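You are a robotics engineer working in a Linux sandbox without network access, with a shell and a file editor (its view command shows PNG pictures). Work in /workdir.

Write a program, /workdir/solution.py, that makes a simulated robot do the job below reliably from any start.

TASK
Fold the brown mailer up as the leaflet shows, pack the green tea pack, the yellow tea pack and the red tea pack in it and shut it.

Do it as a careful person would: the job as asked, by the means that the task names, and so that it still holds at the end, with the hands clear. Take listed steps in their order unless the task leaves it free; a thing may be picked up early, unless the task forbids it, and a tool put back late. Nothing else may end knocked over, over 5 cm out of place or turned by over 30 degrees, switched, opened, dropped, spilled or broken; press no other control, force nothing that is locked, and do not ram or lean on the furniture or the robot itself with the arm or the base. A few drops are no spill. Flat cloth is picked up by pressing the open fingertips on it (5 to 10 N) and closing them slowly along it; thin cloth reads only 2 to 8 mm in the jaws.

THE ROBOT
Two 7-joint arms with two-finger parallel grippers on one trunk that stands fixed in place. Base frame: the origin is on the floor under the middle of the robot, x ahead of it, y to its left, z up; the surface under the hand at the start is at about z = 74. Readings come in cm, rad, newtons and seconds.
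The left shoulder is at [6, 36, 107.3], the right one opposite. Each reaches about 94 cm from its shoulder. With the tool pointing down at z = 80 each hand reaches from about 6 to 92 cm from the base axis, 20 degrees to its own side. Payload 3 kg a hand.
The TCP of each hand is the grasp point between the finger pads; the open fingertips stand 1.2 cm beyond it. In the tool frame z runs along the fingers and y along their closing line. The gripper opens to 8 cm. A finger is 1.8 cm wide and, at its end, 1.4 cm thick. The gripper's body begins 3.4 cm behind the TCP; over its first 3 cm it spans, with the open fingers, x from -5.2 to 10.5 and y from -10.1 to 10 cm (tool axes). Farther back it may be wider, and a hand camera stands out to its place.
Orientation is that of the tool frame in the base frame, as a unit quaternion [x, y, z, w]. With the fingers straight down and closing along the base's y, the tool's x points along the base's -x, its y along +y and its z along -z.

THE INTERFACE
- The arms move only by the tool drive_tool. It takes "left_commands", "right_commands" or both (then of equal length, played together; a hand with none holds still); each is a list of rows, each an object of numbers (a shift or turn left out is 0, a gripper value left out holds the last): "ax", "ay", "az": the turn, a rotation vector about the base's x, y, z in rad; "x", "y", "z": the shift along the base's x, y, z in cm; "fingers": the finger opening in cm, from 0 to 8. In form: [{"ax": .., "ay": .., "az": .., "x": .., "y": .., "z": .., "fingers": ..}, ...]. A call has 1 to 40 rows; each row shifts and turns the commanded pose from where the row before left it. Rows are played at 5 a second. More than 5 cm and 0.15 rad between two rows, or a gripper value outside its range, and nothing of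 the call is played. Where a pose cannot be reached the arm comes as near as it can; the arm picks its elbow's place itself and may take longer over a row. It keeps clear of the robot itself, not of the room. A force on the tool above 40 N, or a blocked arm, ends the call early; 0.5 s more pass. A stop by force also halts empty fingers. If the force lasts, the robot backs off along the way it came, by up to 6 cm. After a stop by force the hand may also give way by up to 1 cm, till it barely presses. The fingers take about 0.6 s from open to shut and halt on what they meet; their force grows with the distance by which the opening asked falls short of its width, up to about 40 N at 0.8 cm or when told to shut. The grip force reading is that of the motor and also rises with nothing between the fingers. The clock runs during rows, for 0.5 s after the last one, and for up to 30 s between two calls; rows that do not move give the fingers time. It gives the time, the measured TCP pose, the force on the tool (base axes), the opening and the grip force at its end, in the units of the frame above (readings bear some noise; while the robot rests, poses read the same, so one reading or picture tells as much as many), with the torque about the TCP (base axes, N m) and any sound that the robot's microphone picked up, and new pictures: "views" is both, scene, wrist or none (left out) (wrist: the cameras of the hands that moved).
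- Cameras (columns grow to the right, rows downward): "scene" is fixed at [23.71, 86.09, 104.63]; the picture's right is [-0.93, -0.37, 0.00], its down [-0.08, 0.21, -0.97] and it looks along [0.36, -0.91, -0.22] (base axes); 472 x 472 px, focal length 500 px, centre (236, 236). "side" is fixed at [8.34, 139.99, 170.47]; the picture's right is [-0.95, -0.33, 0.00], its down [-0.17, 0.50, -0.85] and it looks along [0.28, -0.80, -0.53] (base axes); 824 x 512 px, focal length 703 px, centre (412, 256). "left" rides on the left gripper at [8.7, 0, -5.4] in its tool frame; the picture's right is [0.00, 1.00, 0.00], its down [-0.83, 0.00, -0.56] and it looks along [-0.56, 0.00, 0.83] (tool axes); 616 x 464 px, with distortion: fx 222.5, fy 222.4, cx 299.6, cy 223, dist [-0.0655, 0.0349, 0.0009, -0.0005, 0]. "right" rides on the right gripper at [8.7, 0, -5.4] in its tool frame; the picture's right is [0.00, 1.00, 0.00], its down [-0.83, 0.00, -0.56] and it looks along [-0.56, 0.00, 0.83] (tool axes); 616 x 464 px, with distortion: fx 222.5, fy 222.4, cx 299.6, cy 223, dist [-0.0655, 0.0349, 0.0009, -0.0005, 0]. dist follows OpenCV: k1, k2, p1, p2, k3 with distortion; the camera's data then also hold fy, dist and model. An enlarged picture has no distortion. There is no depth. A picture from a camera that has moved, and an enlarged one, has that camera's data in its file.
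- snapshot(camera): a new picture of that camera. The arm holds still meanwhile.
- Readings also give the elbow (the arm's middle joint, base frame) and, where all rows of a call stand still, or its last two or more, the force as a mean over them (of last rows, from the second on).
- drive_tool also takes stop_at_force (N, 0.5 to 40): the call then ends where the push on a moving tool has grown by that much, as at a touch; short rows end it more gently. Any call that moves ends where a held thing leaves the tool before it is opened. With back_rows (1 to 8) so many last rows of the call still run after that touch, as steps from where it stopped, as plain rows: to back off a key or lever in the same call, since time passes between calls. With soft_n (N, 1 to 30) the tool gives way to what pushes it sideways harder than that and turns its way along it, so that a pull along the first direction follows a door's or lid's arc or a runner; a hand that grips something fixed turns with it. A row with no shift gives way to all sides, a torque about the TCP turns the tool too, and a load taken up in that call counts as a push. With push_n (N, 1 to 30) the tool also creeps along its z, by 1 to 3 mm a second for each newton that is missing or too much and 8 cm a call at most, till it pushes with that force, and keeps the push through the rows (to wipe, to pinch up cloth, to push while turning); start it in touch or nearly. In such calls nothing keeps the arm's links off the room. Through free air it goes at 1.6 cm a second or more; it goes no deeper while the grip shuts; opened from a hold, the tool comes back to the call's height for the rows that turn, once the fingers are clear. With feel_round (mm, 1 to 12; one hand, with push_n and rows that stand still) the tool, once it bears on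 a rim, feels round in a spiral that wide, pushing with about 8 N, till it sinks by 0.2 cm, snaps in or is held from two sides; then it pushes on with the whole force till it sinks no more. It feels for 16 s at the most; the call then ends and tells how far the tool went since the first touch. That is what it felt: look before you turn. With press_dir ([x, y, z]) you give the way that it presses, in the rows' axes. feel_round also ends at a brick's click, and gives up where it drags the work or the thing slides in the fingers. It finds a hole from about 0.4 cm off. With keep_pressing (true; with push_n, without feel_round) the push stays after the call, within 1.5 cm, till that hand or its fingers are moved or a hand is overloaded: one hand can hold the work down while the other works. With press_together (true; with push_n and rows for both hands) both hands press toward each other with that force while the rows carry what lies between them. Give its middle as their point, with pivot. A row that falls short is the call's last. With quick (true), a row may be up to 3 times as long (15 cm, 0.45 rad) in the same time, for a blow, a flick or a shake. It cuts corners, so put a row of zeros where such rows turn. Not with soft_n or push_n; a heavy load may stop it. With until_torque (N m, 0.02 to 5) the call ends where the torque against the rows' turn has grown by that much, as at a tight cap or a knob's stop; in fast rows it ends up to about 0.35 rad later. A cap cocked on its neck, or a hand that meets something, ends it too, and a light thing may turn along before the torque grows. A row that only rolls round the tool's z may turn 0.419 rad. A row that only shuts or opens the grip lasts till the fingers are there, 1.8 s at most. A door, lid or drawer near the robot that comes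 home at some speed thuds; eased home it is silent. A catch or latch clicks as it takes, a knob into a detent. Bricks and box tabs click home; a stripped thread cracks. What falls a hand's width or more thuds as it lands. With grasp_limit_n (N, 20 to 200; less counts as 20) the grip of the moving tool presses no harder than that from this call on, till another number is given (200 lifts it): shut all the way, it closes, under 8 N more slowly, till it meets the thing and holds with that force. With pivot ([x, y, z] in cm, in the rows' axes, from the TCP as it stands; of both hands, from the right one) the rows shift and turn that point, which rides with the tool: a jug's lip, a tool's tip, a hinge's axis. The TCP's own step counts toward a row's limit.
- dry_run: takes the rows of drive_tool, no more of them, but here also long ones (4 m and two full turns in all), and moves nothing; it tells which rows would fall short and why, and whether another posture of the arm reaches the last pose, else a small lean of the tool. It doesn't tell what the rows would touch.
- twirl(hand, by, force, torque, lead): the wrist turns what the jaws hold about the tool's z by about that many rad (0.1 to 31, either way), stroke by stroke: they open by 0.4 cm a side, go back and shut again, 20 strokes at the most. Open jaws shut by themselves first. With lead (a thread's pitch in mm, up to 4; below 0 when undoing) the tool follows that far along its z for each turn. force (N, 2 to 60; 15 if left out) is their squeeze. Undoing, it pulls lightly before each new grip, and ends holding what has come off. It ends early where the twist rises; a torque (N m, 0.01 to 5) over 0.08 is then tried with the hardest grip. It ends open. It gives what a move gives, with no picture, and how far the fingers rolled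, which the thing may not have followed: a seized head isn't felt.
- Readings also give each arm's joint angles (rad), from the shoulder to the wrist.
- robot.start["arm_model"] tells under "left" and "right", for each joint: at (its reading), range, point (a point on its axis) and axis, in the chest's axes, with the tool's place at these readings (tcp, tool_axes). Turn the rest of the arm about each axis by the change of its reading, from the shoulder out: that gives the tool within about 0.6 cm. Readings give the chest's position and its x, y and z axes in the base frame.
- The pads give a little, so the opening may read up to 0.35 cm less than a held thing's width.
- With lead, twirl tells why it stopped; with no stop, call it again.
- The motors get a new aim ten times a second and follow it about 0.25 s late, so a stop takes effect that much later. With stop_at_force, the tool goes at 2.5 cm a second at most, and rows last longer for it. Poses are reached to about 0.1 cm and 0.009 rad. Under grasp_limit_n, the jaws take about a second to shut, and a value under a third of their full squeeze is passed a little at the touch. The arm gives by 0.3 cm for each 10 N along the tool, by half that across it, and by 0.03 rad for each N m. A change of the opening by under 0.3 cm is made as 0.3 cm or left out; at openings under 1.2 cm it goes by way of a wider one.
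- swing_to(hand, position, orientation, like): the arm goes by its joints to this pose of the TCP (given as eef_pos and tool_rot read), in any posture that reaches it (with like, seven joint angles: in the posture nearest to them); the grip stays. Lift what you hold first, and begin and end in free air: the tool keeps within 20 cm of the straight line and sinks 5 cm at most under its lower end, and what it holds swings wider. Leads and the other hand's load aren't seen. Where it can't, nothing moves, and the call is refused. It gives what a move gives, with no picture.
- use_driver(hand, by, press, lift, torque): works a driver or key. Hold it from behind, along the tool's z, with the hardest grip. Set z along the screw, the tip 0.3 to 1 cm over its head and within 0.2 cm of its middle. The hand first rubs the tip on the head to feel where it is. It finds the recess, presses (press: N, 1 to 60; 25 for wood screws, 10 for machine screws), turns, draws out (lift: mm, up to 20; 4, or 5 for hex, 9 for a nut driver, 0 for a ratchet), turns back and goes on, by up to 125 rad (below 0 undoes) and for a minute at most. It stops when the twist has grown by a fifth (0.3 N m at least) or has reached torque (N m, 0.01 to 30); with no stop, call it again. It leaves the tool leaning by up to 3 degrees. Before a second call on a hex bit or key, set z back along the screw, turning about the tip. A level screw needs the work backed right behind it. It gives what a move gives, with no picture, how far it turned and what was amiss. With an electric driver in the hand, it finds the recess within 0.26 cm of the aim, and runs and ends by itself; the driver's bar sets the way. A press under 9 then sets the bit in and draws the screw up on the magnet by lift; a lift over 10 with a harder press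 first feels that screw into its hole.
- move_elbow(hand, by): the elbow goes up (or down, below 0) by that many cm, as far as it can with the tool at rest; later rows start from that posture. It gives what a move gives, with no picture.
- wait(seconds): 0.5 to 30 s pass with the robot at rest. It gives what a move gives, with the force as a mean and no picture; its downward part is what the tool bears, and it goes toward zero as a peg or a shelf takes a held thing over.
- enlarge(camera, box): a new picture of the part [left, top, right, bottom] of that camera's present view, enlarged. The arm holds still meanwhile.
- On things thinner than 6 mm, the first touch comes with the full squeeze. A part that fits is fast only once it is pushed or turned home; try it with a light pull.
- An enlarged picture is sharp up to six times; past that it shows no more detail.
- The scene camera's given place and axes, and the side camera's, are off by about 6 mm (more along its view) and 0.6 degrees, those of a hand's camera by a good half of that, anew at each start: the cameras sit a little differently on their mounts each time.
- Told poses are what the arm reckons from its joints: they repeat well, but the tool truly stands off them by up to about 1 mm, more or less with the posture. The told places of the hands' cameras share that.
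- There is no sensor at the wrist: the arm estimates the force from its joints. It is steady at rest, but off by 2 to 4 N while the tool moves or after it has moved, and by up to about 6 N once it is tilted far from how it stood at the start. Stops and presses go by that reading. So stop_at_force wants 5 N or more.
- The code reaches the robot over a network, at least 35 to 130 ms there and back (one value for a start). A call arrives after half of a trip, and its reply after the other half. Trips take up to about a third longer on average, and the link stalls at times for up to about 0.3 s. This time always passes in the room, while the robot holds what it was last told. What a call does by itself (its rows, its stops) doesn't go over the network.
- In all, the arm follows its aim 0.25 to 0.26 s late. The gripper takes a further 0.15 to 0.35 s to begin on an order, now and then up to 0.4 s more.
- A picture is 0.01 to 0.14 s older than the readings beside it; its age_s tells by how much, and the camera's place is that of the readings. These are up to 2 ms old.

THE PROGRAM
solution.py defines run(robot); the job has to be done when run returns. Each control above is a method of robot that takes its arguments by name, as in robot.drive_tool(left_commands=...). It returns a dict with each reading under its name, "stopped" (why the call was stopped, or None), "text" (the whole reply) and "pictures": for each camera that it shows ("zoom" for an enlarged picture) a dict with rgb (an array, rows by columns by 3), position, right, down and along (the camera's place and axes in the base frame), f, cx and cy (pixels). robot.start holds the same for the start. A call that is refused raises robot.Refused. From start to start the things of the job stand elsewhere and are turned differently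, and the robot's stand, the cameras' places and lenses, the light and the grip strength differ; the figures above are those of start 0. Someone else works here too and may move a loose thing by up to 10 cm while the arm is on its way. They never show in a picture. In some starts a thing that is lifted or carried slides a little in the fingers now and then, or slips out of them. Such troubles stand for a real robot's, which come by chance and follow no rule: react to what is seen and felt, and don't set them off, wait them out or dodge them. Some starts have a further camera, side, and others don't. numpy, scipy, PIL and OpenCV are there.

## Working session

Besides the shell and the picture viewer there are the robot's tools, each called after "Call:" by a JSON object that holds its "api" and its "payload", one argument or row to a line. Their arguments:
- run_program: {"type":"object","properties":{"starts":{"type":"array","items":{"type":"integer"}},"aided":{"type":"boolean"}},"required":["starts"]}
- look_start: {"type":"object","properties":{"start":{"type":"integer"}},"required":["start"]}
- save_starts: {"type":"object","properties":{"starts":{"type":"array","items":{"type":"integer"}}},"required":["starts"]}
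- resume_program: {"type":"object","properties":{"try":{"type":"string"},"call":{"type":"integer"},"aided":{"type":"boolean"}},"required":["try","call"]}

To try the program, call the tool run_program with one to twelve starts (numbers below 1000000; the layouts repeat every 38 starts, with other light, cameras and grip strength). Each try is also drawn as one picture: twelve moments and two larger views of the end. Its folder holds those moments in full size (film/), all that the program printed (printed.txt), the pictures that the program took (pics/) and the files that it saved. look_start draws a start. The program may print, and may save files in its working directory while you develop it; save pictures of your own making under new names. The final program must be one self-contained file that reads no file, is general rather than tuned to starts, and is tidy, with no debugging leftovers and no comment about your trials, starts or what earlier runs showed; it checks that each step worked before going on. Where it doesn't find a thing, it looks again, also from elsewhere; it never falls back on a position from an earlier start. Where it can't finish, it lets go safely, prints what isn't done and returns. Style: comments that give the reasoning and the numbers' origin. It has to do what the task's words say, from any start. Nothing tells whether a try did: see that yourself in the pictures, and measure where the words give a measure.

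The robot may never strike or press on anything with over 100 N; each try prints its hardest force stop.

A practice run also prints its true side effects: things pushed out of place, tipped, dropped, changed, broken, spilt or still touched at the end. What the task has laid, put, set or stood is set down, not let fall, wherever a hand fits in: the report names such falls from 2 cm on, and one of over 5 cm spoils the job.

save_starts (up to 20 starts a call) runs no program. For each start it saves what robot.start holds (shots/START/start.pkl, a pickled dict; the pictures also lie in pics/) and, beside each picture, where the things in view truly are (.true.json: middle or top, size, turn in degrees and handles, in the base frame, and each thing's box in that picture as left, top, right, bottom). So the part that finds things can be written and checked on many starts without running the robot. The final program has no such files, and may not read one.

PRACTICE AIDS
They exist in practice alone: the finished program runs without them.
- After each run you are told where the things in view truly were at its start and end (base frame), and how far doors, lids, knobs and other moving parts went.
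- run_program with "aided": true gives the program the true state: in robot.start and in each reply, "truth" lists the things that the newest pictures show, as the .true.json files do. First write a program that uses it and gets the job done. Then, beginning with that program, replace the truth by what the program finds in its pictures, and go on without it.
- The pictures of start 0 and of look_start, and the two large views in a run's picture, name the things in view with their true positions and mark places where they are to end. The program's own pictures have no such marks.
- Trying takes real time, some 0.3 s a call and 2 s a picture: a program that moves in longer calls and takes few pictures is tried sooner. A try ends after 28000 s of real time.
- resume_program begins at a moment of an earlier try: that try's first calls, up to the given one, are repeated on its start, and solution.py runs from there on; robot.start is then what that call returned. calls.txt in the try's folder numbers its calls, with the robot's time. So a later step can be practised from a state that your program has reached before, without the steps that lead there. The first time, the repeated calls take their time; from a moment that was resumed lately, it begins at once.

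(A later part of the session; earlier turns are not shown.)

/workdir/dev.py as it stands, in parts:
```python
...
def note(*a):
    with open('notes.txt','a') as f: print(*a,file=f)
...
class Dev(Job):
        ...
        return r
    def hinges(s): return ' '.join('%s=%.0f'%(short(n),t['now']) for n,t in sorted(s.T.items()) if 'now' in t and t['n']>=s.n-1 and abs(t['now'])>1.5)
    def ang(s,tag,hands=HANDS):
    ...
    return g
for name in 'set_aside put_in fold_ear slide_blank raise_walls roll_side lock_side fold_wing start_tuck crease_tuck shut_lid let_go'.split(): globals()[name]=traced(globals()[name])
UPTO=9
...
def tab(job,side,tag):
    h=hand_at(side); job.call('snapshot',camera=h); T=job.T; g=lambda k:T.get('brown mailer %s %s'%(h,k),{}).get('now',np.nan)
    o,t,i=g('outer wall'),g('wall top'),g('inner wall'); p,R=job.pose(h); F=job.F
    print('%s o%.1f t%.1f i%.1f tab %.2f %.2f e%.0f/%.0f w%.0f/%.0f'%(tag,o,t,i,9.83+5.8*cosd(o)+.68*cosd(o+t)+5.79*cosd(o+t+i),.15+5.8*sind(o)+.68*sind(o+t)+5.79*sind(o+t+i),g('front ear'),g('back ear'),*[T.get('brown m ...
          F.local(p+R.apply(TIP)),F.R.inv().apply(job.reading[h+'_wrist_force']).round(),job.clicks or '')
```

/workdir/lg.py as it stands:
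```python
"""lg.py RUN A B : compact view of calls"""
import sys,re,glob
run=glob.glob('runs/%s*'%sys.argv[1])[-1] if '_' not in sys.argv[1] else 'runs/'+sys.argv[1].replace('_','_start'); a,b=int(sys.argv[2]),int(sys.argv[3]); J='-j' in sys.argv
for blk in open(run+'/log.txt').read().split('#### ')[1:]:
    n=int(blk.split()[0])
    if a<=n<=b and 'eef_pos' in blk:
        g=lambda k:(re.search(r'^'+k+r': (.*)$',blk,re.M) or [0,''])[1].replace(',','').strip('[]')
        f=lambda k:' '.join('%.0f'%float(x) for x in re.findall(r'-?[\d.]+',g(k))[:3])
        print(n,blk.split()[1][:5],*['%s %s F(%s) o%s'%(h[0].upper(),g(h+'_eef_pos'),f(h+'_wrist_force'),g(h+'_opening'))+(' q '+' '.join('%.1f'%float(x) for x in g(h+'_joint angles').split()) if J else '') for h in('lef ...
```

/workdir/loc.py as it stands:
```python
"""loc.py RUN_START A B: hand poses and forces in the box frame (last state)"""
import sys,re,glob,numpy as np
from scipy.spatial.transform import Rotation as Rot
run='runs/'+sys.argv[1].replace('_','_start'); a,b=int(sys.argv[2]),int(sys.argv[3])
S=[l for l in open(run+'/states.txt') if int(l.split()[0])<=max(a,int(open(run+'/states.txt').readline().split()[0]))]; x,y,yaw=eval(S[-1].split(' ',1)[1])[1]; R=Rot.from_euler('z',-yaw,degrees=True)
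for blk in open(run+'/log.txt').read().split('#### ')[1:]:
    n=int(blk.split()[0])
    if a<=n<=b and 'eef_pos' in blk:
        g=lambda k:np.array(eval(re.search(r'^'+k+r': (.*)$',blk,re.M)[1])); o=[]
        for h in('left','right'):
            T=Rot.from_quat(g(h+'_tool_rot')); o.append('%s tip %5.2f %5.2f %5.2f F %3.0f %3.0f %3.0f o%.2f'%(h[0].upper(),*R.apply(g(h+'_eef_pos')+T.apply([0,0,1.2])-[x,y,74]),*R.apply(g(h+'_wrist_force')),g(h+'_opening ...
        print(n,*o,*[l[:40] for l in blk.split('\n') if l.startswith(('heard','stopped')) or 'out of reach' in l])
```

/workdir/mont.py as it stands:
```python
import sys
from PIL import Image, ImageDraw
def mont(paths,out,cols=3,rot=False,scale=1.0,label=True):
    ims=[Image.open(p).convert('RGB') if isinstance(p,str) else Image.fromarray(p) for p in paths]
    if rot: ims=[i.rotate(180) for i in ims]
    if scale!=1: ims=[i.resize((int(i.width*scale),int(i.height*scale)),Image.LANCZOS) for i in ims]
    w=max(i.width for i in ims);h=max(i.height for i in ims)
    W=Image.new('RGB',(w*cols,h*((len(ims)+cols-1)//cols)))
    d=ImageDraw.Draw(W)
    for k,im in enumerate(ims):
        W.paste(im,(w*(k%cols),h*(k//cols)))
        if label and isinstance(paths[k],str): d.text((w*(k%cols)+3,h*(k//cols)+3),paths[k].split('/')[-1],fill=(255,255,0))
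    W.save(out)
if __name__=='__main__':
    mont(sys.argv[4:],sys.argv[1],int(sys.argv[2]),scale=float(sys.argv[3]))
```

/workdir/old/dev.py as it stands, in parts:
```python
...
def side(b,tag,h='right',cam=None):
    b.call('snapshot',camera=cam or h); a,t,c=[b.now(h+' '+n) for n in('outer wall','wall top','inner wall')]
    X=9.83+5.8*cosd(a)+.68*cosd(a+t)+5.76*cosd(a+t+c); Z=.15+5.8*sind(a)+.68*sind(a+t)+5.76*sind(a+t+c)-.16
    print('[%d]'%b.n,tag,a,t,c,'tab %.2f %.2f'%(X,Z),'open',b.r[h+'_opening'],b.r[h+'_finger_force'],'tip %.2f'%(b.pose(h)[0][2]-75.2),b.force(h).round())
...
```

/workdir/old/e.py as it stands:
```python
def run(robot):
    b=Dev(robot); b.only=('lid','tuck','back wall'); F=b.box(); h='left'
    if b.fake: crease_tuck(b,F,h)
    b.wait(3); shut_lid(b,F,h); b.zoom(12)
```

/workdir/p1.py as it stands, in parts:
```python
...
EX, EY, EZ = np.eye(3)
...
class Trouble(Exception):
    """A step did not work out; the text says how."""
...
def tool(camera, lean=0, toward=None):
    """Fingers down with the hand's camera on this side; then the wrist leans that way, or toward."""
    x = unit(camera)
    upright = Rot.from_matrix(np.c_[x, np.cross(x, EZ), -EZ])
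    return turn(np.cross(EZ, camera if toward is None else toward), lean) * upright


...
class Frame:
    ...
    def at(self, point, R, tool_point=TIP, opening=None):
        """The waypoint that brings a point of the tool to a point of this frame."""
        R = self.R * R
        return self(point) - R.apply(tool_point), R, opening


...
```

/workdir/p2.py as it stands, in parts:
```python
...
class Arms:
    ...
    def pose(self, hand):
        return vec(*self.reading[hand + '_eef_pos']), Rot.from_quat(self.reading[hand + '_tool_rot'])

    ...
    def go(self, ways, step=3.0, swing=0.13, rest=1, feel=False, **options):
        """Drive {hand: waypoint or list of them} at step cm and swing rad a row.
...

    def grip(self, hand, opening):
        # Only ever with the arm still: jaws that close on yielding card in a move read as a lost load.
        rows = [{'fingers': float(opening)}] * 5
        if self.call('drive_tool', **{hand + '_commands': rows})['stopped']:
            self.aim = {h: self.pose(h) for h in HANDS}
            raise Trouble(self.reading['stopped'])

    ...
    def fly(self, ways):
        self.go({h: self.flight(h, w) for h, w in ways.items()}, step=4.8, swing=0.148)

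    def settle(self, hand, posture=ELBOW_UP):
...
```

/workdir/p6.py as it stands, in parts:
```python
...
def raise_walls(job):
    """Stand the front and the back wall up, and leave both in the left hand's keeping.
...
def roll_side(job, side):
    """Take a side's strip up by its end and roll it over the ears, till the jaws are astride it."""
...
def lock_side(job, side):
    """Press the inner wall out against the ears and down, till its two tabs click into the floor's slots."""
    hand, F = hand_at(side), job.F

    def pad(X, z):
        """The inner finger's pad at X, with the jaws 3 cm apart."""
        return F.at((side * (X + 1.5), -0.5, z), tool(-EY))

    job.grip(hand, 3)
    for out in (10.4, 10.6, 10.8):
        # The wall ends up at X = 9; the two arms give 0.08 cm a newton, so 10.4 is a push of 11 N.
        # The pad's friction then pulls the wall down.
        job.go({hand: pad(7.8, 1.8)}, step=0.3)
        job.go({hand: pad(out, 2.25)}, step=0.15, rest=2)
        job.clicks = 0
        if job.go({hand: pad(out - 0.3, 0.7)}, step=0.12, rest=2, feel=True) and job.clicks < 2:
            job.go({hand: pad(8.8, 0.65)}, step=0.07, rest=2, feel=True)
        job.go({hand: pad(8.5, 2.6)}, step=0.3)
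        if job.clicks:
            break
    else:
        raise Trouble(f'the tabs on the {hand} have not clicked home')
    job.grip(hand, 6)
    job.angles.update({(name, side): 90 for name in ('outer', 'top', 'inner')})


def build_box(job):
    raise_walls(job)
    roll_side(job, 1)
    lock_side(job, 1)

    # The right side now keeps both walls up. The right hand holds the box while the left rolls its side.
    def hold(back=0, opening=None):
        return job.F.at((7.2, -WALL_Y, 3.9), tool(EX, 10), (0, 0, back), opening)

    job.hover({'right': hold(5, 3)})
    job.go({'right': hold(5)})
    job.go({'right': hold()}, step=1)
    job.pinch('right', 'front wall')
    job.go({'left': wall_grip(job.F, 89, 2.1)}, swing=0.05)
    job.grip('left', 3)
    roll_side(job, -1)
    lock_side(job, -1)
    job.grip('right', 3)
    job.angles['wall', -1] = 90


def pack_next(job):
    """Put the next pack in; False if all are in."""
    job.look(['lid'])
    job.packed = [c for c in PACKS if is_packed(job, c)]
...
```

```bash
cd /workdir; python loc.py 067_1 220 230; tail -32 runs/067_start1/log.txt | cut -c1-220; python loc.py 065_26 228 260; python loc.py 064_1 200 230
```

```text
221 L tip -8.08 -5.62  1.48 F  -3   2   1 o0.27 R tip 10.56 -0.45  1.60 F  10  -4  21 o3.01
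223 L tip -8.09 -5.62  1.47 F  -3   2   0 o0.27 R tip 10.54 -0.44  1.59 F  12  -6  26 o2.99
225 L tip -8.13 -5.63  1.48 F   0   1   2 o0.27 R tip 10.37 -0.42  1.44 F   1   0  -0 o2.99 heard: click, click stopped in row 4 (right hand): the force
right_elbow: [15.8, -15.29, 130.59]
right joints allow a turn about the tool's z of: [2.094, -4.014]
chest position: [-0.07, -0.01, 107.31]
chest axes: [[1.0, 0.0, 0.0006], [0.0, 1.0, 0.0001], [-0.0006, -0.0001, 1.0]]
#### 224 snapshot
taken
#### 225 drive_tool
t: 405.9
left_eef_pos: [44.83, 9.18, 76.68]
left_tool_rot: [0.792, 0.611, -0.015, -0.018]
left_wrist_force: [1.1, -0.3, 2.3]
left_mean force: [3.27, 2.16, 0.84]
left_torque: [0.01, -0.29, 0.06]
left_opening: 0.27
left_finger_force: 35.7
left_joint angles: [-0.738, 1.225, 1.215, 2.302, -1.484, 1.094, -0.36]
left_elbow: [33.92, 50.9, 115.31]
right_eef_pos: [45.06, -10.05, 76.64]
right_tool_rot: [0.128, 0.992, 0.01, 0.004]
right_wrist_force: [-0.3, -1.2, -0.1]
right_mean force: [-9.25, -10.27, 30.8]
right_torque: [0.11, 0.14, 0.02]
right_opening: 2.99
right_finger_force: 0.1
right_joint angles: [-1.806, -0.56, 2.529, 2.402, 0.937, 0.396, 0.166]
right_elbow: [15.9, -15.21, 130.49]
right joints allow a turn about the tool's z of: [2.094, -4.014]
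chest position: [0.04, 0.03, 107.27]
chest axes: [[1.0, 0.0, -0.0002], [0.0, 1.0, -0.0003], [0.0002, 0.0003, 1.0]]
heard: click, click
stops so far: 1, the hardest at 40 N
stopped in row 4 (right hand): the force on the tool passed its limit at 40 N (the readings are from after the stop); the commanded pose is now the measured one
228 L tip -8.11 -5.74  1.57 F  -7   0   4 o0.26 R tip 25.28 -0.51  4.08 F   5  -1   0 o5.90
229 L tip -8.03 -5.73  1.56 F  -5   0   3 o0.26 R tip 14.64 -0.50  9.85 F   2   1   1 o5.95
230 L tip -7.98 -5.73  1.54 F  -4   1   1 o0.26 R tip  9.31 -0.53  6.25 F   3  -2   9 o5.93
231 L tip -7.98 -5.75  1.57 F  -4  -0   3 o0.26 R tip  9.53 -0.54  2.60 F   0  -0   3 o5.98
232 L tip -7.86 -5.76  1.62 F  -2   1   3 o0.26 R tip  9.50 -0.50  2.52 F  -0  -0   0 o2.99
233 L tip -7.87 -5.76  1.59 F  -2   1   2 o0.26 R tip  9.32 -0.54  1.82 F  -1   1   4 o2.99
234 L tip -7.26 -5.81  1.71 F  11   1   4 o0.26 R tip 11.36 -0.69  2.26 F -15  -1  -3 o3.17
235 L tip -7.42 -5.73  1.46 F  10   4  -3 o0.26 R tip 11.15 -0.51  1.69 F  -5 -10  24 o3.04
236 L tip -8.00 -5.66  1.42 F  -3   2  -2 o0.26 R tip 10.48 -0.22  1.67 F  10  -7  23 o3.02
237 L tip -8.02 -5.68  1.61 F  -3   0   4 o0.26 R tip  9.98 -0.31  2.68 F  -0   0  -2 o2.99
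238 L tip -7.99 -5.70  1.61 F  -3  -0   4 o0.26 R tip  9.26 -0.31  1.89 F  -1  -0   1 o2.99
239 L tip -7.32 -5.80  1.66 F  11   2   3 o0.26 R tip 11.32 -0.50  2.22 F -15  -4  -2 o3.17
240 L tip -7.41 -5.74  1.43 F  10   4  -3 o0.26 R tip 11.19 -0.38  1.71 F  -6 -10  24 o3.07
241 L tip -8.10 -5.65  1.40 F  -4   4  -1 o0.26 R tip 10.30  0.03  1.65 F  12  -7  23 o2.99
242 L tip -8.01 -5.69  1.59 F  -3   1   4 o0.26 R tip  9.78 -0.11  2.69 F  -0   1  -2 o2.99
243 L tip -8.00 -5.71  1.59 F  -4   1   4 o0.26 R tip  9.07 -0.08  1.92 F   0   0   0 o2.99
244 L tip -7.27 -5.79  1.72 F  12   5   3 o0.26 R tip 11.36 -0.31  2.31 F -17  -4  -2 o3.20
245 L tip -7.36 -5.76  1.49 F  11   6  -3 o0.26 R tip 11.24 -0.18  1.71 F  -8 -11  24 o3.07
246 L tip -8.10 -5.64  1.42 F  -6   4  -2 o0.26 R tip 10.28  0.24  1.65 F  13  -6  23 o2.99
247 L tip -8.02 -5.70  1.59 F  -5   2   4 o0.26 R tip  9.67  0.11  2.73 F   0   1  -3 o2.99
248 L tip -8.01 -5.64  1.67 F  -3   1   1 o1.77 R tip  9.64  0.12  2.74 F  -2   1  -2 o2.99
249 L tip -8.01 -5.64  1.67 F  -3   0   1 o1.77 R tip  9.64  0.12  2.77 F  -1   1  -1 o4.50
250 L tip -7.95 -5.87 25.33 F  -2   0  -2 o1.77 R tip  9.69  0.16 25.45 F   0   2  -1 o4.50
251 L tip -20.23 -11.41 29.20 F  -3   0  -3 o1.77 R tip 22.67  0.28 29.36 F   0   0  -0 o4.50
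252 L tip -28.53 -15.25 31.86 F  -2  -0  -2 o8.01 R tip 31.60  0.24 31.96 F  -1   1   0 o8.01
253 L tip -28.54 -15.19 31.82 F  -1  -2  -2 o8.01 R tip 31.60  0.24 31.96 F   0   0  -2 o8.01
254 L tip -28.53 -15.17 31.80 F  -2  -1  -2 o8.01 R tip 31.89 -0.39 31.79 F  -1   0   0 o8.01
200 L tip -7.93 -5.79  1.43 F  -1  -1   9 o0.26 R tip 26.97 -0.65  0.08 F   2  -3   9 o5.93
201 L tip -7.94 -5.78  1.43 F  -1  -0   9 o0.26 R tip 26.39 -0.61  0.10 F  12  -3   9 o5.81
202 L tip -8.09 -5.75  1.40 F  -6  -2   8 o0.26 R tip 25.38 -0.56  3.82 F   8   0  -0 o5.88
203 L tip -8.00 -5.73  1.40 F  -2  -0   9 o0.26 R tip 14.73 -0.59  9.56 F   2  -1   1 o5.95
204 L tip -7.96 -5.73  1.40 F  -2  -0  10 o0.26 R tip  9.38 -0.62  5.80 F   0  -0   2 o5.95
205 L tip -7.96 -5.74  1.43 F  -1   1  11 o0.27 R tip  9.54 -0.63  2.41 F  -1   0   1 o5.98
206 L tip -7.92 -5.74  1.44 F  -1   1  10 o0.27 R tip  9.53 -0.64  2.39 F  -1   0  -0 o3.01
207 L tip -7.94 -5.75  1.42 F   0   1   9 o0.27 R tip  9.41 -0.61  1.66 F   0   0   2 o2.99
208 L tip -7.38 -5.81  1.50 F  13   2   8 o0.27 R tip 11.41 -0.88  2.09 F -16  -1  -3 o3.20
209 L tip -7.44 -5.78  1.34 F  13   5   3 o0.27 R tip 11.25 -0.82  1.58 F -11  -6  15 o3.04
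210 L tip -7.96 -5.66  1.33 F  -1   5   5 o0.27 R tip 10.53 -0.57  1.37 F  13  -5  22 o2.98 heard: click, click
211 L tip -7.96 -5.67  1.43 F  -1   4   8 o0.27 R tip 10.02 -0.61  2.53 F   1  -0  -1 o2.98
212 L tip -7.95 -5.68  1.43 F  -1   4   9 o0.27 R tip 10.02 -0.61  2.53 F   1  -0  -1 o5.98
213 L tip -7.95 -5.70  1.43 F  -1   3  10 o0.27 R tip 10.05 -0.61 25.28 F   1   0  -2 o5.98
214 L tip -7.94 -5.70  1.43 F  -0   3   9 o0.27 R tip 29.17  8.04 31.72 F   1   0   0 o5.98
215 L tip -7.95 -5.72  1.43 F  -2   1   9 o0.27 R tip 28.94  8.08 31.74 F   1   0  -1 o2.98
216 L tip -7.95 -5.72  1.43 F  -1   2   8 o0.27 R tip  7.89 -6.05 25.24 F   1   1   0 o2.98
217 L tip -7.95 -5.72  1.43 F  -0   0   8 o0.27 R tip  7.88 -6.01  7.53 F   0  -1   1 o2.98
218 L tip -7.95 -5.73  1.41 F  -2  -0   8 o0.27 R tip  7.11 -6.00  2.62 F   0  -0  -0 o2.98
219 L tip -7.93 -5.81  1.37 F  -1  -2   8 o0.27 R tip  7.12 -5.97  2.60 F   3   1  -0 o0.27
220 L tip -8.00 -5.85  1.35 F  -1   1  -0 o2.98 R tip  7.06 -6.02  2.63 F   1   0   0 o0.26 left hand out of reach, approached as fa
221 L tip -8.01 -5.85  1.35 F  -1   1  -0 o4.47 R tip  7.06 -6.00  2.63 F   1   1   0 o0.26
222 L tip -8.01 -5.85  1.35 F  -1   1  -0 o4.47 R tip  7.06 -6.00  2.63 F   1   1   0 o1.77
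223 L tip -8.01 -5.80 25.00 F  -0  -0  -1 o4.47 R tip  7.05 -6.00 25.35 F   1   0  -1 o1.77
224 L tip -21.80 -6.53 28.94 F   0  -0   0 o4.47 R tip 20.17  2.49 29.21 F   1  -1   0 o1.77
225 L tip -31.05 -7.18 31.61 F   0   0  -1 o7.97 R tip 29.20  7.99 31.87 F   1  -0  -1 o7.99
```

```bash
cd /workdir; python - <<'E'
import re,collections,glob
C=collections.Counter()
for f in glob.glob('runs/06[4-7]*/log.txt'):
    for l in open(f):
        if re.match(r'(####|t:|left_|right_|chest|taken|(left|right) joints allow)',l): continue
        C[re.sub(r'[-\d.]+','#',l.strip())[:200]]+=1
for k,v in C.most_common(): print(v,k)
E
python lg.py 065_26 233 247 -j | cut -c1-260
```

```text
476 stops so far: #, the hardest at # N
21 right hand out of reach, approached as far as the arm can: row # (row #: the arm would meet the other arm; short by # cm and # rad)
9 stopped in row # (right hand): the force on the tool changed by as much as was asked; the commanded pose now lies on the row's line, as far along as the tool got
3 heard: click, click
3 stopped in row # (left hand): the force on the tool changed by as much as was asked; the commanded pose now lies on the row's line, as far along as the tool got
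3 stopped in row # (right hand): the force on the tool passed its limit at # N (the readings are from after the stop); the commanded pose is now the measured one
2 stopped in row # (left hand): the force on the tool passed its limit at # N (the readings are from after the stop); the commanded pose is now the measured one
1 left hand out of reach, approached as far as the arm can: row # (row #: the arm can't take that pose from this posture; short by # cm and # rad)
1 left hand out of reach, approached as far as the arm can: row # (row #: joint #, #, # at its end (# is at the shoulder); short by # cm and # rad)
233 drive L 53.05 8.76 76.79 F(1 2 2) o0.26 q -0.7 1.3 1.2 2.1 -1.4 1.2 -0.5 R 53.97 -9.16 77.02 F(1 0 4) o2.99 q -1.8 -0.8 2.4 2.1 0.9 0.6 0.1
234 drive L 52.87 8.19 76.91 F(-1 -11 4) o0.26 q -0.7 1.3 1.2 2.0 -1.4 1.2 -0.5 R 53.34 -11.11 77.46 F(2 15 -3) o3.17 q -1.8 -0.7 2.4 2.2 1.0 0.6 0.1
235 drive L 52.96 8.32 76.66 F(1 -10 -3) o0.26 q -0.7 1.3 1.2 2.1 -1.4 1.2 -0.5 R 53.55 -10.96 76.89 F(-8 7 24) o3.04 q -1.8 -0.7 2.4 2.2 1.0 0.6 0.1
236 drive L 53.16 8.86 76.62 F(3 2 -2) o0.26 q -0.7 1.3 1.2 2.1 -1.4 1.2 -0.5 R 53.99 -10.39 76.87 F(-9 -8 23) o3.02 q -1.9 -0.8 2.4 2.1 1.0 0.6 0.1
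237 drive L 53.17 8.88 76.81 F(1 3 4) o0.26 q -0.7 1.3 1.2 2.1 -1.4 1.2 -0.5 R 54.03 -9.86 77.88 F(0 0 -2) o2.99 q -1.8 -0.7 2.4 2.1 0.9 0.6 0.1
238 drive L 53.14 8.86 76.81 F(0 3 4) o0.26 q -0.7 1.3 1.2 2.1 -1.4 1.2 -0.5 R 54.21 -9.16 77.09 F(-0 1 1) o2.99 q -1.8 -0.8 2.4 2.1 0.9 0.6 0.1
239 drive L 52.89 8.24 76.86 F(-1 -11 3) o0.26 q -0.7 1.3 1.2 2.0 -1.4 1.2 -0.5 R 53.53 -11.12 77.42 F(0 16 -2) o3.17 q -1.8 -0.7 2.4 2.2 0.9 0.6 0.1
240 drive L 52.95 8.31 76.63 F(2 -11 -3) o0.26 q -0.7 1.3 1.2 2.1 -1.4 1.2 -0.5 R 53.67 -11.03 76.91 F(-8 8 24) o3.07 q -1.8 -0.7 2.4 2.2 1.0 0.6 0.1
241 drive L 53.2 8.96 76.6 F(4 4 -1) o0.26 q -0.7 1.3 1.2 2.1 -1.4 1.2 -0.5 R 54.27 -10.27 76.85 F(-10 -10 23) o2.99 q -1.9 -0.8 2.4 2.1 1.0 0.6 0.1
242 drive L 53.15 8.88 76.79 F(2 3 4) o0.26 q -0.7 1.3 1.2 2.1 -1.4 1.2 -0.5 R 54.28 -9.71 77.89 F(1 -0 -2) o2.99 q -1.8 -0.8 2.4 2.1 0.9 0.6 0.1
243 drive L 53.13 8.87 76.79 F(2 3 4) o0.26 q -0.7 1.3 1.2 2.1 -1.4 1.2 -0.5 R 54.47 -9.03 77.12 F(0 -0 0) o2.99 q -1.8 -0.8 2.4 2.1 0.9 0.6 0.1
244 drive L 52.89 8.19 76.92 F(2 -12 3) o0.26 q -0.7 1.3 1.2 2.0 -1.4 1.2 -0.5 R 53.71 -11.2 77.51 F(0 17 -2) o3.2 q -1.8 -0.7 2.4 2.2 0.9 0.6 0.1
245 drive L 52.92 8.26 76.69 F(3 -12 -3) o0.26 q -0.6 1.3 1.2 2.1 -1.4 1.2 -0.5 R 53.85 -11.13 76.91 F(-9 10 24) o3.07 q -1.8 -0.7 2.4 2.2 1.0 0.6 0.1
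246 drive L 53.21 8.96 76.62 F(5 4 -2) o0.26 q -0.7 1.3 1.2 2.1 -1.4 1.2 -0.5 R 54.48 -10.3 76.85 F(-9 -11 23) o2.99 q -1.9 -0.8 2.4 2.1 1.0 0.6 0.1
247 drive L 53.15 8.89 76.79 F(3 4 4) o0.26 q -0.7 1.3 1.2 2.1 -1.4 1.2 -0.5 R 54.52 -9.66 77.93 F(1 -1 -3) o2.99 q -1.8 -0.8 2.4 2.1 0.9 0.6 0.1
```

```bash
cd /workdir; cat e_tab.py > e.py; cat >> e.py <<'E'
def run(robot):
    job=Dev(robot); side=1; hand='right'; F=job.F
    def pad(X,z): return F.at((side*(X+1.5),-0.5,z),tool(-EY))
    job.grip(hand,3)
    job.go({hand: pad(7.8,1.8)},step=.3)
    job.go({hand: pad(10.3,2.25)},step=.15,rest=2); tab(job,1,'out')
    for X,z in ((10,.45),(9.6,.45),(9.3,.45),(9,.45),(8.8,.45),(9.4,.3),(9.9,.3),(9.4,.3),(8.8,.3)):
        if not job.go({hand: pad(X,z)},step=.1,rest=2,feel=True): break
        tab(job,1,'X%.1f z%.1f'%(X,z))
        if job.clicks>1: break
    job.go({hand: pad(8.5,2.6)},step=.3); tab(job,1,'up')
E
./mk res 065_start26 231 e.py
```

```text
(no output)
```

Call:
{"api": "resume_program", "payload": {
  "try": "065_start26",
  "call": 231,
  "aided": true
}}

```text
start 26: the program ran to its end; ended at 430 s after 10 calls; force stops 0; side effects: parcel front is still touched; parcel left back ear is still touched; picture: runs/068_start26/film.png
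truly, at the start (base frame, cm): brown mailer middle [59.0, -10.0, 74.1], turned -91.0 degrees; green tea pack middle [79.3, 19.6, 75.5], turned -99.0 degrees; brown mailer inside top [59.4, -10.0, 74.3], turned -91.0 degrees; yellow tea pack middle [70.9, -37.1, 75.5], turned 90.0 degrees; red tea pack middle [87.6, -27.3, 75.5], turned 176.0 degrees; brown mailer left inner wall middle [59.3, 9.1, 74.1], turned to 0.0 degrees (shut 90.0, open 0.0); brown mailer left wall top middle [59.2, 5.9, 74.1], turned to 0.0 degrees (shut 90.0, open 0.0); brown mailer left front ear middle [50.5, 2.2, 74.1], turned to -0.0 degrees (shut 90.0, open 0.0); brown mailer left outer wall middle [59.2, 2.7, 74.1], turned to -0.0 degrees (shut 90.0, open 0.0); brown mailer left back ear middle [67.8, 2.0, 74.1], turned to 0.0 degrees (shut 90.0, open 0.0); brown mailer front wall middle [50.3, -9.9, 74.1], turned to -0.0 degrees (shut 90.0, open 0.0); brown mailer right front ear middle [50.2, -22.0, 74.1], turned to -0.0 degrees (shut 90.0, open 0.0); brown mailer right inner wall middle [58.8, -29.2, 74.1], turned to 0.0 degrees (shut 90.0, open 0.0); brown mailer right wall top middle [58.8, -26.0, 74.1], turned to 0.0 degrees (shut 90.0, open 0.0); brown mailer back wall middle [67.8, -10.1, 74.1], turned to -0.0 degrees (shut 90.0, open 0.0); brown mailer left lid wing middle [76.7, 0.6, 74.1], turned to 0.0 degrees (shut 90.0, open 0.0)
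truly, at the end (base frame, cm): brown mailer middle [56.8, -0.3, 74.3], turned -104.0 degrees; green tea pack middle [78.4, 27.2, 75.5], turned -99.0 degrees; brown mailer inside top [57.2, -0.4, 74.4], turned -104.0 degrees; yellow tea pack middle [72.8, -40.9, 75.5], turned 90.0 degrees; red tea pack middle [79.2, -49.7, 75.5], turned 176.0 degrees; brown mailer right outer wall middle [54.5, -9.9, 77.2], turned to 90.1 degrees (shut 90.0, open 0.0); brown mailer right inner wall middle [54.6, -9.2, 77.2], turned to 90.2 degrees (shut 90.0, open 0.0); brown mailer right wall top middle [54.6, -9.5, 80.1], turned to 89.0 degrees (shut 90.0, open 0.0); brown mailer right front ear middle [51.4, -8.8, 77.0], turned to 89.7 degrees (shut 90.0, open 0.0); brown mailer left front ear middle [56.0, 9.5, 77.0], turned to 92.2 degrees (shut 90.0, open 0.0); brown mailer right back ear middle [57.8, -10.4, 77.1], turned to 89.7 degrees (shut 90.0, open 0.0); brown mailer left outer wall middle [59.9, 12.0, 74.3], turned to 0.7 degrees (shut 90.0, open 0.0); brown mailer front wall middle [51.2, 1.1, 77.2], turned to 91.3 degrees (shut 90.0, open 0.0); brown mailer left back ear middle [62.4, 8.0, 77.0], turned to 91.0 degrees (shut 90.0, open 0.0); brown mailer left wall top middle [60.7, 15.2, 74.3], turned to -0.0 degrees (shut 90.0, open 0.0); brown mailer right lid wing middle [60.5, -12.4, 85.8], turned to 0.1 degrees (shut 90.0, open 0.0)
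truly, parts that move: brown mailer left inner wall turns from 90 (shut) to 0 (open) degrees: 0 at the start, 0 to 0 on the way, 0 at the end; brown mailer left wall top turns from 90 (shut) to 0 (open) degrees: 0 at the start, 0 to 0.1 on the way, -0 at the end; brown mailer left front ear turns from 90 (shut) to 0 (open) degrees: -0 at the start, -0 to 159.2 on the way, 92.2 at the end; brown mailer left outer wall turns from 90 (shut) to 0 (open) degrees: -0 at the start, -0 to 0.7 on the way, 0.7 at the end; brown mailer left back ear turns from 90 (shut) to 0 (open) degrees: 0 at the start, 0 to 158.6 on the way, 91 at the end; brown mailer front wall turns from 90 (shut) to 0 (open) degrees: -0 at the start, -0.1 to 92.2 on the way, 91.3 at the end; brown mailer right front ear turns from 90 (shut) to 0 (open) degrees: -0 at the start, -0 to 156 on the way, 89.7 at the end; brown mailer right inner wall turns from 90 (shut) to 0 (open) degrees: 0 at the start, 0 to 111 on the way, 90.2 at the end
out o90.0 t69.0 i111.0 tab 9.20 0.40 e90/90 w92/88 [11.28 -0.59  2.2 ] [-14.  -1.  -3.] 
X10.0 z0.5 o89.9 t71.0 i109.0 tab 9.19 0.38 e90/90 w92/88 [11.05 -0.53  1.67] [ -2. -10.  29.] 
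X9.6 z0.5 o90.1 t90.0 i90.2 tab 9.17 0.16 e90/90 w91/88 [10.85 -0.49  1.47] [ 0. -6. 25.] 2
up o90.1 t89.0 i90.2 tab 9.07 0.17 e90/90 w91/88 [ 9.91 -0.53  2.71] [-0. -0. -2.] 2
```

```bash
cd /workdir; python - <<'E'
s=open('p6.py').read()
a=s.index("    job.grip(hand, 3)\n    for out in"); b=s.index("    job.grip(hand, 6)\n    job.angles.update({(name")
s=s[:a]+'''    job.grip(hand, 3)
    job.clicks = 0
    for depth in (0.45, 0.3, 0.15, 0.15):
        # The wall ends up at X = 9; the two arms give 0.1 cm a newton, so 10.3 is a push of 13 N.
        job.go({hand: pad(7.8, 1.8)}, step=0.3)
        job.go({hand: pad(10.3, 2.25)}, step=0.15, rest=2)
        # The gripper's body meets the top strip at 1.65 and presses 25 N harder for each cm more. The
        # tabs need some 30 N, and slip in as the finger lets the wall off the ears.
        for X in (10, 9.6, 9.2, 8.8):
            if not job.go({hand: pad(X, depth)}, step=0.1, rest=2, feel=True) or job.clicks > 1:
                break
        job.go({hand: pad(8.5, 2.6)}, step=0.3, rest=2)
        job.resync(hand)
        if job.clicks > 1:
            break
    if not job.clicks:
        raise Trouble(f'the tabs on the {hand} have not clicked home')
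'''+s[b:]
s=s.replace('''def build_box(job):
    raise_walls(job)
    roll_side(job, 1)
    lock_side(job, 1)

    # The right side now keeps both walls up. The right hand holds the box while the left rolls its side.
    def hold(''','''def change_hands(job):
    """The right side now keeps both walls up; the right hand takes the box over from the left."""
    def hold(''')
s=s.replace('''    job.grip('left', 3)
    roll_side(job, -1)
''','''    job.grip('left', 3)


def build_box(job):
    raise_walls(job)
    roll_side(job, 1)
    lock_side(job, 1)
    change_hands(job)
    roll_side(job, -1)
''')
open('p6.py','w').write(s)
s=open('p2.py').read()
s=s.replace('''    def grip(self, hand, opening):''','''    def resync(self, hand):
        """In free air, count on from where the hand is: under a heavy load the robot lets its aim creep."""
        if np.linalg.norm(self.pose(hand)[0] - self.aim[hand][0]) > 0.25:
            self.aim[hand] = self.pose(hand)[0], self.aim[hand][1]

    def grip(self, hand, opening):''')
s=s.replace('''step=4.8, swing=0.148)
''','''step=4.8, swing=0.148, rest=2)
        for h in ways:
            self.resync(h)
''')
open('p2.py','w').write(s)
s=open('dev.py').read()
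s=s.replace("    def hinges(s)","""    def resync(s,h):
        d=s.pose(h)[0]-s.aim[h][0]
        if np.linalg.norm(d)>.2: note(s.n,'drift',h[0],d)
        super().resync(h)
    def hinges(s)""").replace("roll_side lock_side","roll_side lock_side change_hands")
open('dev.py','w').write(s)
E
cat > e.py <<'E'
run0=run
def rest(job):
    lock_side(job,1); change_hands(job); roll_side(job,-1); lock_side(job,-1); job.grip('right',3); job.angles['wall',-1]=90
STAGES=STAGES[:2]+(('walls',rest,1),)+STAGES[3:]
E
./mk res 065_start26 231 e.py
```

```text
(no output)
```

Call:
{"api": "resume_program", "payload": {
  "try": "065_start26",
  "call": 231,
  "aided": true
}}

```text
start 26: the program ran to its end; ended at 1257 s after 407 calls; force stops 0; side effects: none; picture: runs/069_start26/film.png
truly, at the start (base frame, cm): brown mailer middle [59.0, -10.0, 74.1], turned -91.0 degrees; green tea pack middle [79.3, 19.6, 75.5], turned -99.0 degrees; brown mailer inside top [59.4, -10.0, 74.3], turned -91.0 degrees; yellow tea pack middle [70.9, -37.1, 75.5], turned 90.0 degrees; red tea pack middle [87.6, -27.3, 75.5], turned 176.0 degrees; brown mailer left inner wall middle [59.3, 9.1, 74.1], turned to 0.0 degrees (shut 90.0, open 0.0); brown mailer left wall top middle [59.2, 5.9, 74.1], turned to 0.0 degrees (shut 90.0, open 0.0); brown mailer left front ear middle [50.5, 2.2, 74.1], turned to -0.0 degrees (shut 90.0, open 0.0); brown mailer left outer wall middle [59.2, 2.7, 74.1], turned to -0.0 degrees (shut 90.0, open 0.0); brown mailer left back ear middle [67.8, 2.0, 74.1], turned to 0.0 degrees (shut 90.0, open 0.0); brown mailer front wall middle [50.3, -9.9, 74.1], turned to -0.0 degrees (shut 90.0, open 0.0); brown mailer right front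 ear middle [50.2, -22.0, 74.1], turned to -0.0 degrees (shut 90.0, open 0.0); brown mailer right inner wall middle [58.8, -29.2, 74.1], turned to 0.0 degrees (shut 90.0, open 0.0); brown mailer right wall top middle [58.8, -26.0, 74.1], turned to 0.0 degrees (shut 90.0, open 0.0); brown mailer back wall middle [67.8, -10.1, 74.1], turned to -0.0 degrees (shut 90.0, open 0.0); brown mailer left lid wing middle [76.7, 0.6, 74.1], turned to 0.0 degrees (shut 90.0, open 0.0)
truly, at the end (base frame, cm): brown mailer middle [56.9, -0.5, 74.1], turned -104.0 degrees; green tea pack middle [58.6, 5.0, 75.8], turned -104.0 degrees; brown mailer inside top [57.2, -0.6, 74.3], turned -104.0 degrees; yellow tea pack middle [57.5, 1.2, 75.8], turned 76.0 degrees; red tea pack middle [56.1, -4.6, 75.8], turned 76.0 degrees; brown mailer tuck flap middle [62.5, -1.9, 93.9], turned to 9.0 degrees (shut 90.0, open 0.0); brown mailer lid middle [62.7, -2.0, 85.7], turned to -1.3 degrees (shut 90.0, open 0.0); brown mailer right lid wing middle [58.6, -9.5, 85.9], turned to 99.4 degrees (shut 90.0, open 0.0); brown mailer left lid wing middle [62.7, 6.8, 85.9], turned to 95.2 degrees (shut 90.0, open 0.0); brown mailer right wall top middle [54.5, -9.7, 80.0], turned to 88.5 degrees (shut 90.0, open 0.0); brown mailer back wall middle [62.6, -1.9, 77.1], turned to 90.0 degrees (shut 90.0, open 0.0); brown mailer right inner wall middle [54.6, -9.4, 77.1], turned to 90.8 degrees (shut 90.0, open 0.0); brown mailer right outer wall middle [54.5, -10.0, 77.1], turned to 89.5 degrees (shut 90.0, open 0.0); brown mailer left wall top middle [59.2, 8.8, 80.0], turned to 87.4 degrees (shut 90.0, open 0.0); brown mailer front wall middle [51.1, 1.0, 77.0], turned to 89.9 degrees (shut 90.0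, open 0.0); brown mailer left back ear middle [62.4, 7.9, 76.9], turned to 89.5 degrees (shut 90.0, open 0.0)
truly, parts that move: brown mailer left inner wall turns from 90 (shut) to 0 (open) degrees: 0 at the start, 0 to 110.1 on the way, 91.8 at the end; brown mailer left wall top turns from 90 (shut) to 0 (open) degrees: 0 at the start, 0 to 91.4 on the way, 87.4 at the end; brown mailer left front ear turns from 90 (shut) to 0 (open) degrees: -0 at the start, -0 to 92.2 on the way, 89.5 at the end; brown mailer left outer wall turns from 90 (shut) to 0 (open) degrees: -0 at the start, -0 to 90 on the way, 89.5 at the end; brown mailer left back ear turns from 90 (shut) to 0 (open) degrees: 0 at the start, 0 to 92.7 on the way, 89.5 at the end; brown mailer front wall turns from 90 (shut) to 0 (open) degrees: -0 at the start, -0 to 91.5 on the way, 89.9 at the end; brown mailer right front ear turns from 90 (shut) to 0 (open) degrees: -0 at the start, -0 to 89.6 on the way, 89.5 at the end; brown mailer right inner wall turns from 90 (shut) to 0 (open) degrees: 0 at the start, 0 to 111 on the way, 90.8 at the end
the mailer is not where it was; trying again
the mailer is not where it was; trying again
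STOP 638 shutting the lid the mailer is not where it was
```

```bash
cd /workdir; python nv.py 069 | cut -c1-330
```

```text
## 069_start26
231 == stage 2 (50.0,98.0,-65.0,59.0)
231 lock_side 1 !236 heard: click,click
238 change_hands
249 roll_side -1 252 drift l [-0.09 -0.01 -0.22]
263 lock_side -1 !267 heard: click,click
270 == stage 3 (50.0,98.0,-65.0,59.0) q.93 [-0.15 -0.03] -0.1 lid=-1 LFE=90 LIW=91 LOW=90 LWT=88 RFE=90 RIW=90 ROW=90 RWT=90
275 put_in green 276 drift l [-0.09 -0.1 0.15] q.93 [-0.14 -0.04] -0.2 lid=-1 LFE=90 LIW=91 LOW=90 LWT=88 RIW=90 ROW=90 RWT=90
295 put_in yellow c.94 q.93 [-0.06 -0.02] -0.2 lid=-1 LFE=90 LIW=91 LOW=90 LWT=88 RIW=90 ROW=90 RWT=90
321 put_in red q.92 [-0.15 -0.03] -0.3 lid=-1 LFE=90 LIW=91 LOW=90 LWT=88 RIW=90 ROW=90 RWT=90
341 == stage 4 (50.0,98.0,-65.0,59.0) q.92 [-0.14 -0.03] -0.3 lid=-1 LFE=90 LIW=91 LOW=90 LWT=88 RIW=90 ROW=90 RWT=90 (wing,-1) 4
343 fold_wing 1 c.94 c.93 q.93 [-0.12 -0.08] -0.1 lid=-2 LFE=90 LIW=91 LOW=90 LWT=88 RIW=90 RLW=96 ROW=90 RWT=90 (wing,1) 88 (wing,-1) 4
367 fold_wing -1 c.91 c.90 q.92 [-0.16 -0.06] 0.0 lid=-1 LFE=90 LIW=91 LLW=95 LOW=90 LWT=88 RIW=90 RLW=96 ROW=90 RWT=90 (wing,1) 24 (wing,-1) 96
391 fold_wing 1 c.84 c.84 q.93 [-0.17 -0.06] 0.1 lid=-2 LFE=90 LIW=91 LLW=95 LOW=90 LWT=88 RIW=90 RLW=96 ROW=90 RWT=89 (wing,1) 36 (wing,-1) 112
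415 fold_wing 1 c.85 c.87 437 drift l [-0.03 -0.04 0.2] q.93 [-0.08 -0.08] 0.2 lid=-4 LFE=90 LIW=91 LLW=95 LOW=90 LWT=88 RIW=90 RLW=96 ROW=90 RWT=89 (wing,1) 28 (wing,-1) 92
440 fold_wing 1 c.76
443 let_go q.92 [-0.08 -0.06] 0.2 lid=-3 LFE=90 LIW=91 LLW=95 LOW=90 LWT=88 RIW=90 RLW=96 ROW=90 RWT=89 (wing,1) 28 (wing,-1) 84
447 fold_wing 1 c.82 c.82 456 drift r [-0.21 -0.19 0.04] q.92 [-0.12 -0.06] 0.3 lid=-2 LFE=90 LIW=91 LLW=95 LOW=90 LWT=88 RIW=90 RLW=97 ROW=90 RWT=89 (wing,1) 84 (wing,-1) 112
471 start_tuck 473 drift r [-0.07 0.2 -0.08] c.87 c.87 q.94 [-0.11 -0.02] -0.3 lid=3 LFE=90 LIW=91 LLW=95 LOW=90 LWT=88 RIW=90 RLW=97 ROW=90 RWT=89 TF=18 (wing,1) 68 (wing,-1) 104 tuck 27
489 fold_wing 1 c.93 c.92 q.94 [-0.15 -0.02] 0.6 lid=-2 LFE=90 LIW=91 LLW=95 LOW=90 LWT=88 RIW=90 RLW=97 ROW=90 RWT=89 TF=10 (wing,1) 28 (wing,-1) 120 tuck 15
514 fold_wing 1 c.92 c.93 q.94 [-0.05 -0.07] -0.5 lid=-2 LFE=90 LIW=92 LLW=95 LOW=90 LWT=88 RIW=90 RLW=98 ROW=90 RWT=89 TF=9 (wing,1) 28 (wing,-1) 96 tuck 12
538 fold_wing 1 c.92 c.92 q.95 [-0.07 -0.05] 0.4 lid=-2 LFE=90 LIW=92 LLW=95 LOW=90 LWT=88 RIW=90 RLW=99 ROW=90 RWT=89 TF=9 (wing,1) 56 (wing,-1) 100 tuck 24
563 fold_wing 1 c.90 c.89 q.93 [-0.18 -0.05] 0.2 lid=-2 LFE=90 LIW=92 LLW=95 LOW=90 LWT=88 RIW=91 RLW=99 ROW=90 RWT=89 TF=9 (wing,1) 68 (wing,-1) 100 tuck 24
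587 fold_wing 1 c.91 c.91 q.97 [-0.16 -0.1] 0.2 lid=-2 LFE=90 LIW=92 LLW=95 LOW=90 LWT=88 RIW=91 RLW=99 ROW=90 RWT=89 TF=9 (wing,1) 28 (wing,-1) 68
612 fold_wing 1 c.80
615 let_go q.95 [-0.14 -0.09] 0.2 lid=-1 LFE=90 LIW=92 LLW=95 LOW=90 LWT=88 RIW=91 RLW=99 ROW=90 RWT=89 TF=9 (wing,1) 28 (wing,-1) 96
619 fold_wing 1 c.87 c.86
```

View /workdir/runs/069_start26/film.png

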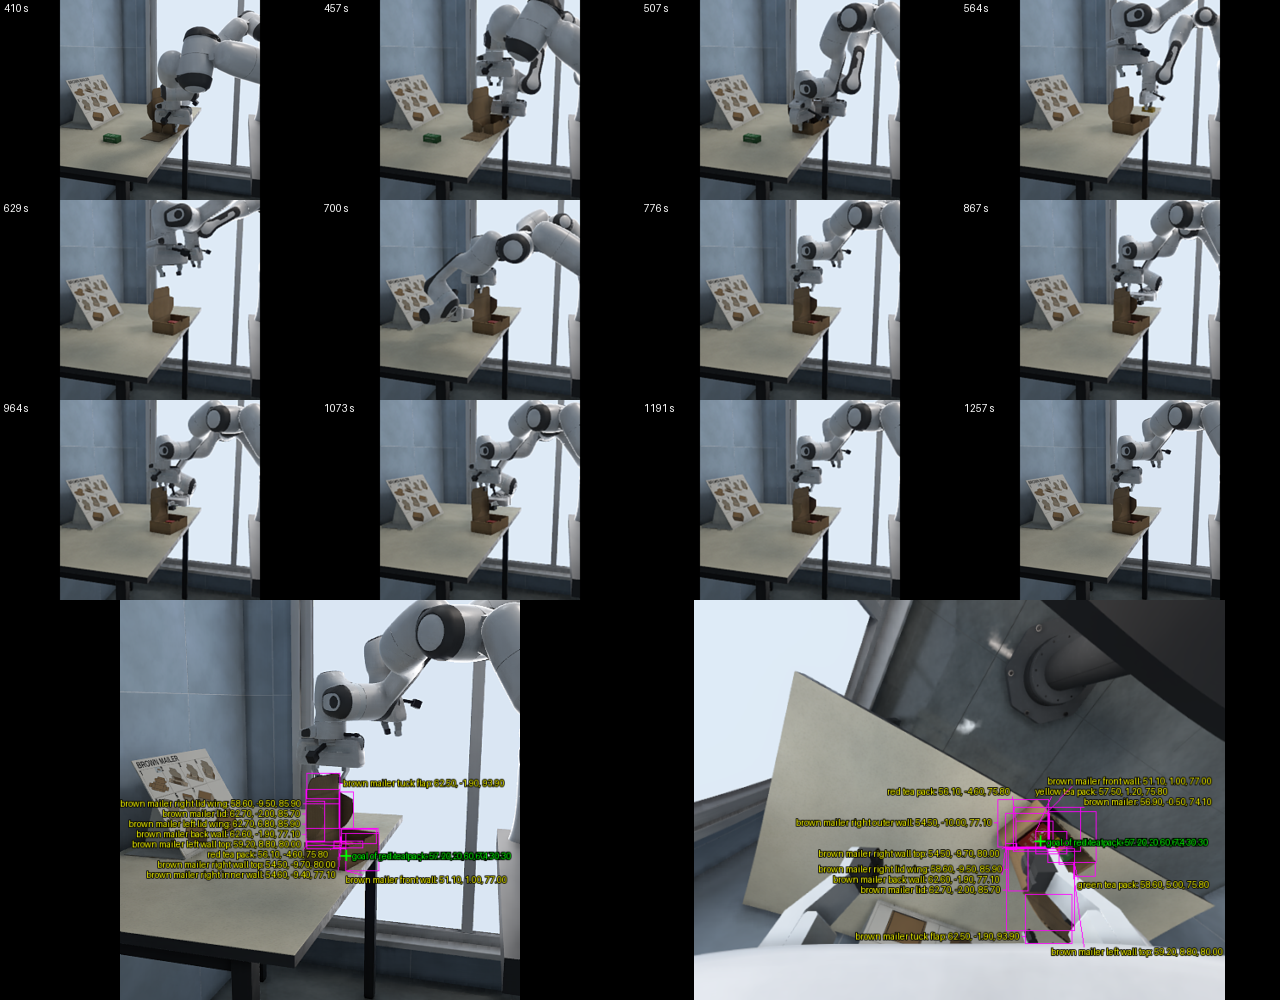

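```bash
cd /workdir; cat pm.py; ls runs/069_start26/pics | sed -n '40,60p' | tr '\n' ' '; grep -n snapshot runs/069_start26/calls.txt | sed -n '20,32p' | cut -c1-120; cat t.py | head -40
```

```text
"""montage of the last N pictures (matching a pattern) of the newest run -> m1.png"""
import sys,glob
from mont import mont
run=sorted(glob.glob('runs/*'))[-1]; a=sys.argv
P=sorted(p for p in glob.glob(run+'/pics/*.png') if any(k in p.split('/')[-1] for k in a[2].split(',')) and '000_' not in p)[-int(a[1]):]
mont(P,'m1.png',min(len(P),int(a[4]) if len(a)>4 else 3),scale=float(a[3]) if len(a)>3 else 0.8)
417_right.png 420_right.json 420_right.png 422_right.json 422_right.png 441_left.json 441_left.png 442_right.json 442_right.png 446_left.json 446_left.png 448_left.json 448_left.png 467_left.json 467_left.png 468_right.json 468_right.png 471_left.json 471_left.png 473_left.json 473_left.png 71:71 104.9 s snapshot
72:72 104.9 s snapshot
85:85 135.6 s snapshot
86:86 135.7 s snapshot
90:90 143.9 s snapshot
92:92 144.9 s snapshot
102:102 160.5 s snapshot
103:103 160.6 s snapshot
106:106 167.0 s snapshot
107:107 167.0 s snapshot
109:109 168.5 s snapshot
110:110 168.6 s snapshot
123:123 199.0 s snapshot
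import pickle,time,sys
from t_all import *
from cs import truth
from mont import mont
np.set_printoptions(precision=2,suppress=True)
class R:
    Refused=KeyError
    def __init__(s,n): s.start=pickle.load(open('shots/%d/start.pkl'%n,'rb'))
    def snapshot(s,camera): return s.start
E=[];ims=[]
for n in range(38):
    T=truth(n); j=Job(R(n)); t0=time.time(); j.views=[j.view(h) for h in HANDS]; m=T['brown mailer']
    try: j.locate(j.views)
    except Trouble: print(n,'LOST'); continue
    j.locate(j.views,cameras=list(j.cameras.values())); o='%d q%.2f %.1f %.1f'%(n,j.share,np.linalg.norm(j.F.p[:2]-m['centre'][:2]),wrap(j.F.yaw-m['yaw']))
    try: j.find_table(); o+=' T%d,%d,%d,%d'%j.table
    except Trouble as e: o+=' T?'
    for c in ():
        t=T[c+' tea pack']
        try: F=j.find_pack(c,j.views); o+=' %s%.1f/%.0f/%.1f%s'%(c[0],np.linalg.norm(F.p[:2]-t['centre'][:2]),wrap(2*(F.yaw-t['yaw']))/2,j.share,'' if j.packs[c][1]['z']==3 else '!')
        except Trouble as e: o+=' %s?'%c[0]
    print(o,end=' | ' if n%3<2 else '\n')
    if n in(4,11):
        for h,v in zip(HANDS,j.views):
            c=j.robot.start['pictures'][h]; im=cv2.undistort(c['rgb'],vec((c['f'],0,c['cx']-.5),(0,c['fy'],c['cy']-.5),(0,0,1)),c['dist']).copy(); im[v.free==0,2]=255
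            for k in('brown',*PACKS): cv2.drawContours(im,cv2.findContours((v.mask(k)>.5).astype('u1'),cv2.RETR_LIST,1)[0],-1,(255,255,255))
            ims.append(im)
mont(ims,'m1.png',2,scale=.9)
```

```bash
cd /workdir; ls runs/069_start26/pics | grep png | head -30 | tr '\n' ' '; cat runs/069_start26/pics/441_left.json | tr -d ' \n' | cut -c1-600; echo; grep -A1 '#### .* snapshot' runs/069_start26/log.txt | grep '####' | head -30 | cut -d' ' -f2 | tr '\n' ' '; cat t_all.py | head -3; cat mont.py
```

```text
319_left.png 320_right.png 323_left.png 329_right.png 340_left.png 341_right.png 344_right.png 351_left.png 367_left.png 368_right.png 372_right.png 378_left.png 388_left.png 389_right.png 390_left.png 392_right.png 395_left.png 397_left.png 416_left.png 417_right.png 420_right.png 422_right.png 441_left.png 442_right.png 446_left.png 448_left.png 467_left.png 468_right.png 471_left.png 473_left.png {"position":[42.65,34.66,114.31],"right":[0.4978,0.8673,-0.0014],"down":[0.8036,-0.4607,0.3769],"along":[0.3262,-0.1887,-0.9262],"f":222.5,"cx":299.6,"cy":223.0,"fy":222.4,"dist":[-0.0655,0.0349,0.0009,-0.0005,0],"model":"radial","age_s":0.033}

274 275 278 284 294 295 298 304 320 321 324 330 340 341 342 343 346 348 366 367 370 372 390 391 394 396 414 415 418 420 """Fold the mailer from its flat blank, pack the three tea packs in it and shut it.

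The hand cameras find everything by laying a jointed model of the mailer on the
import sys
from PIL import Image, ImageDraw
def mont(paths,out,cols=3,rot=False,scale=1.0,label=True):
    ims=[Image.open(p).convert('RGB') if isinstance(p,str) else Image.fromarray(p) for p in paths]
    if rot: ims=[i.rotate(180) for i in ims]
    if scale!=1: ims=[i.resize((int(i.width*scale),int(i.height*scale)),Image.LANCZOS) for i in ims]
    w=max(i.width for i in ims);h=max(i.height for i in ims)
    W=Image.new('RGB',(w*cols,h*((len(ims)+cols-1)//cols)))
    d=ImageDraw.Draw(W)
    for k,im in enumerate(ims):
        W.paste(im,(w*(k%cols),h*(k//cols)))
        if label and isinstance(paths[k],str): d.text((w*(k%cols)+3,h*(k//cols)+3),paths[k].split('/')[-1],fill=(255,255,0))
    W.save(out)
if __name__=='__main__':
    mont(sys.argv[4:],sys.argv[1],int(sys.argv[2]),scale=float(sys.argv[3]))
```

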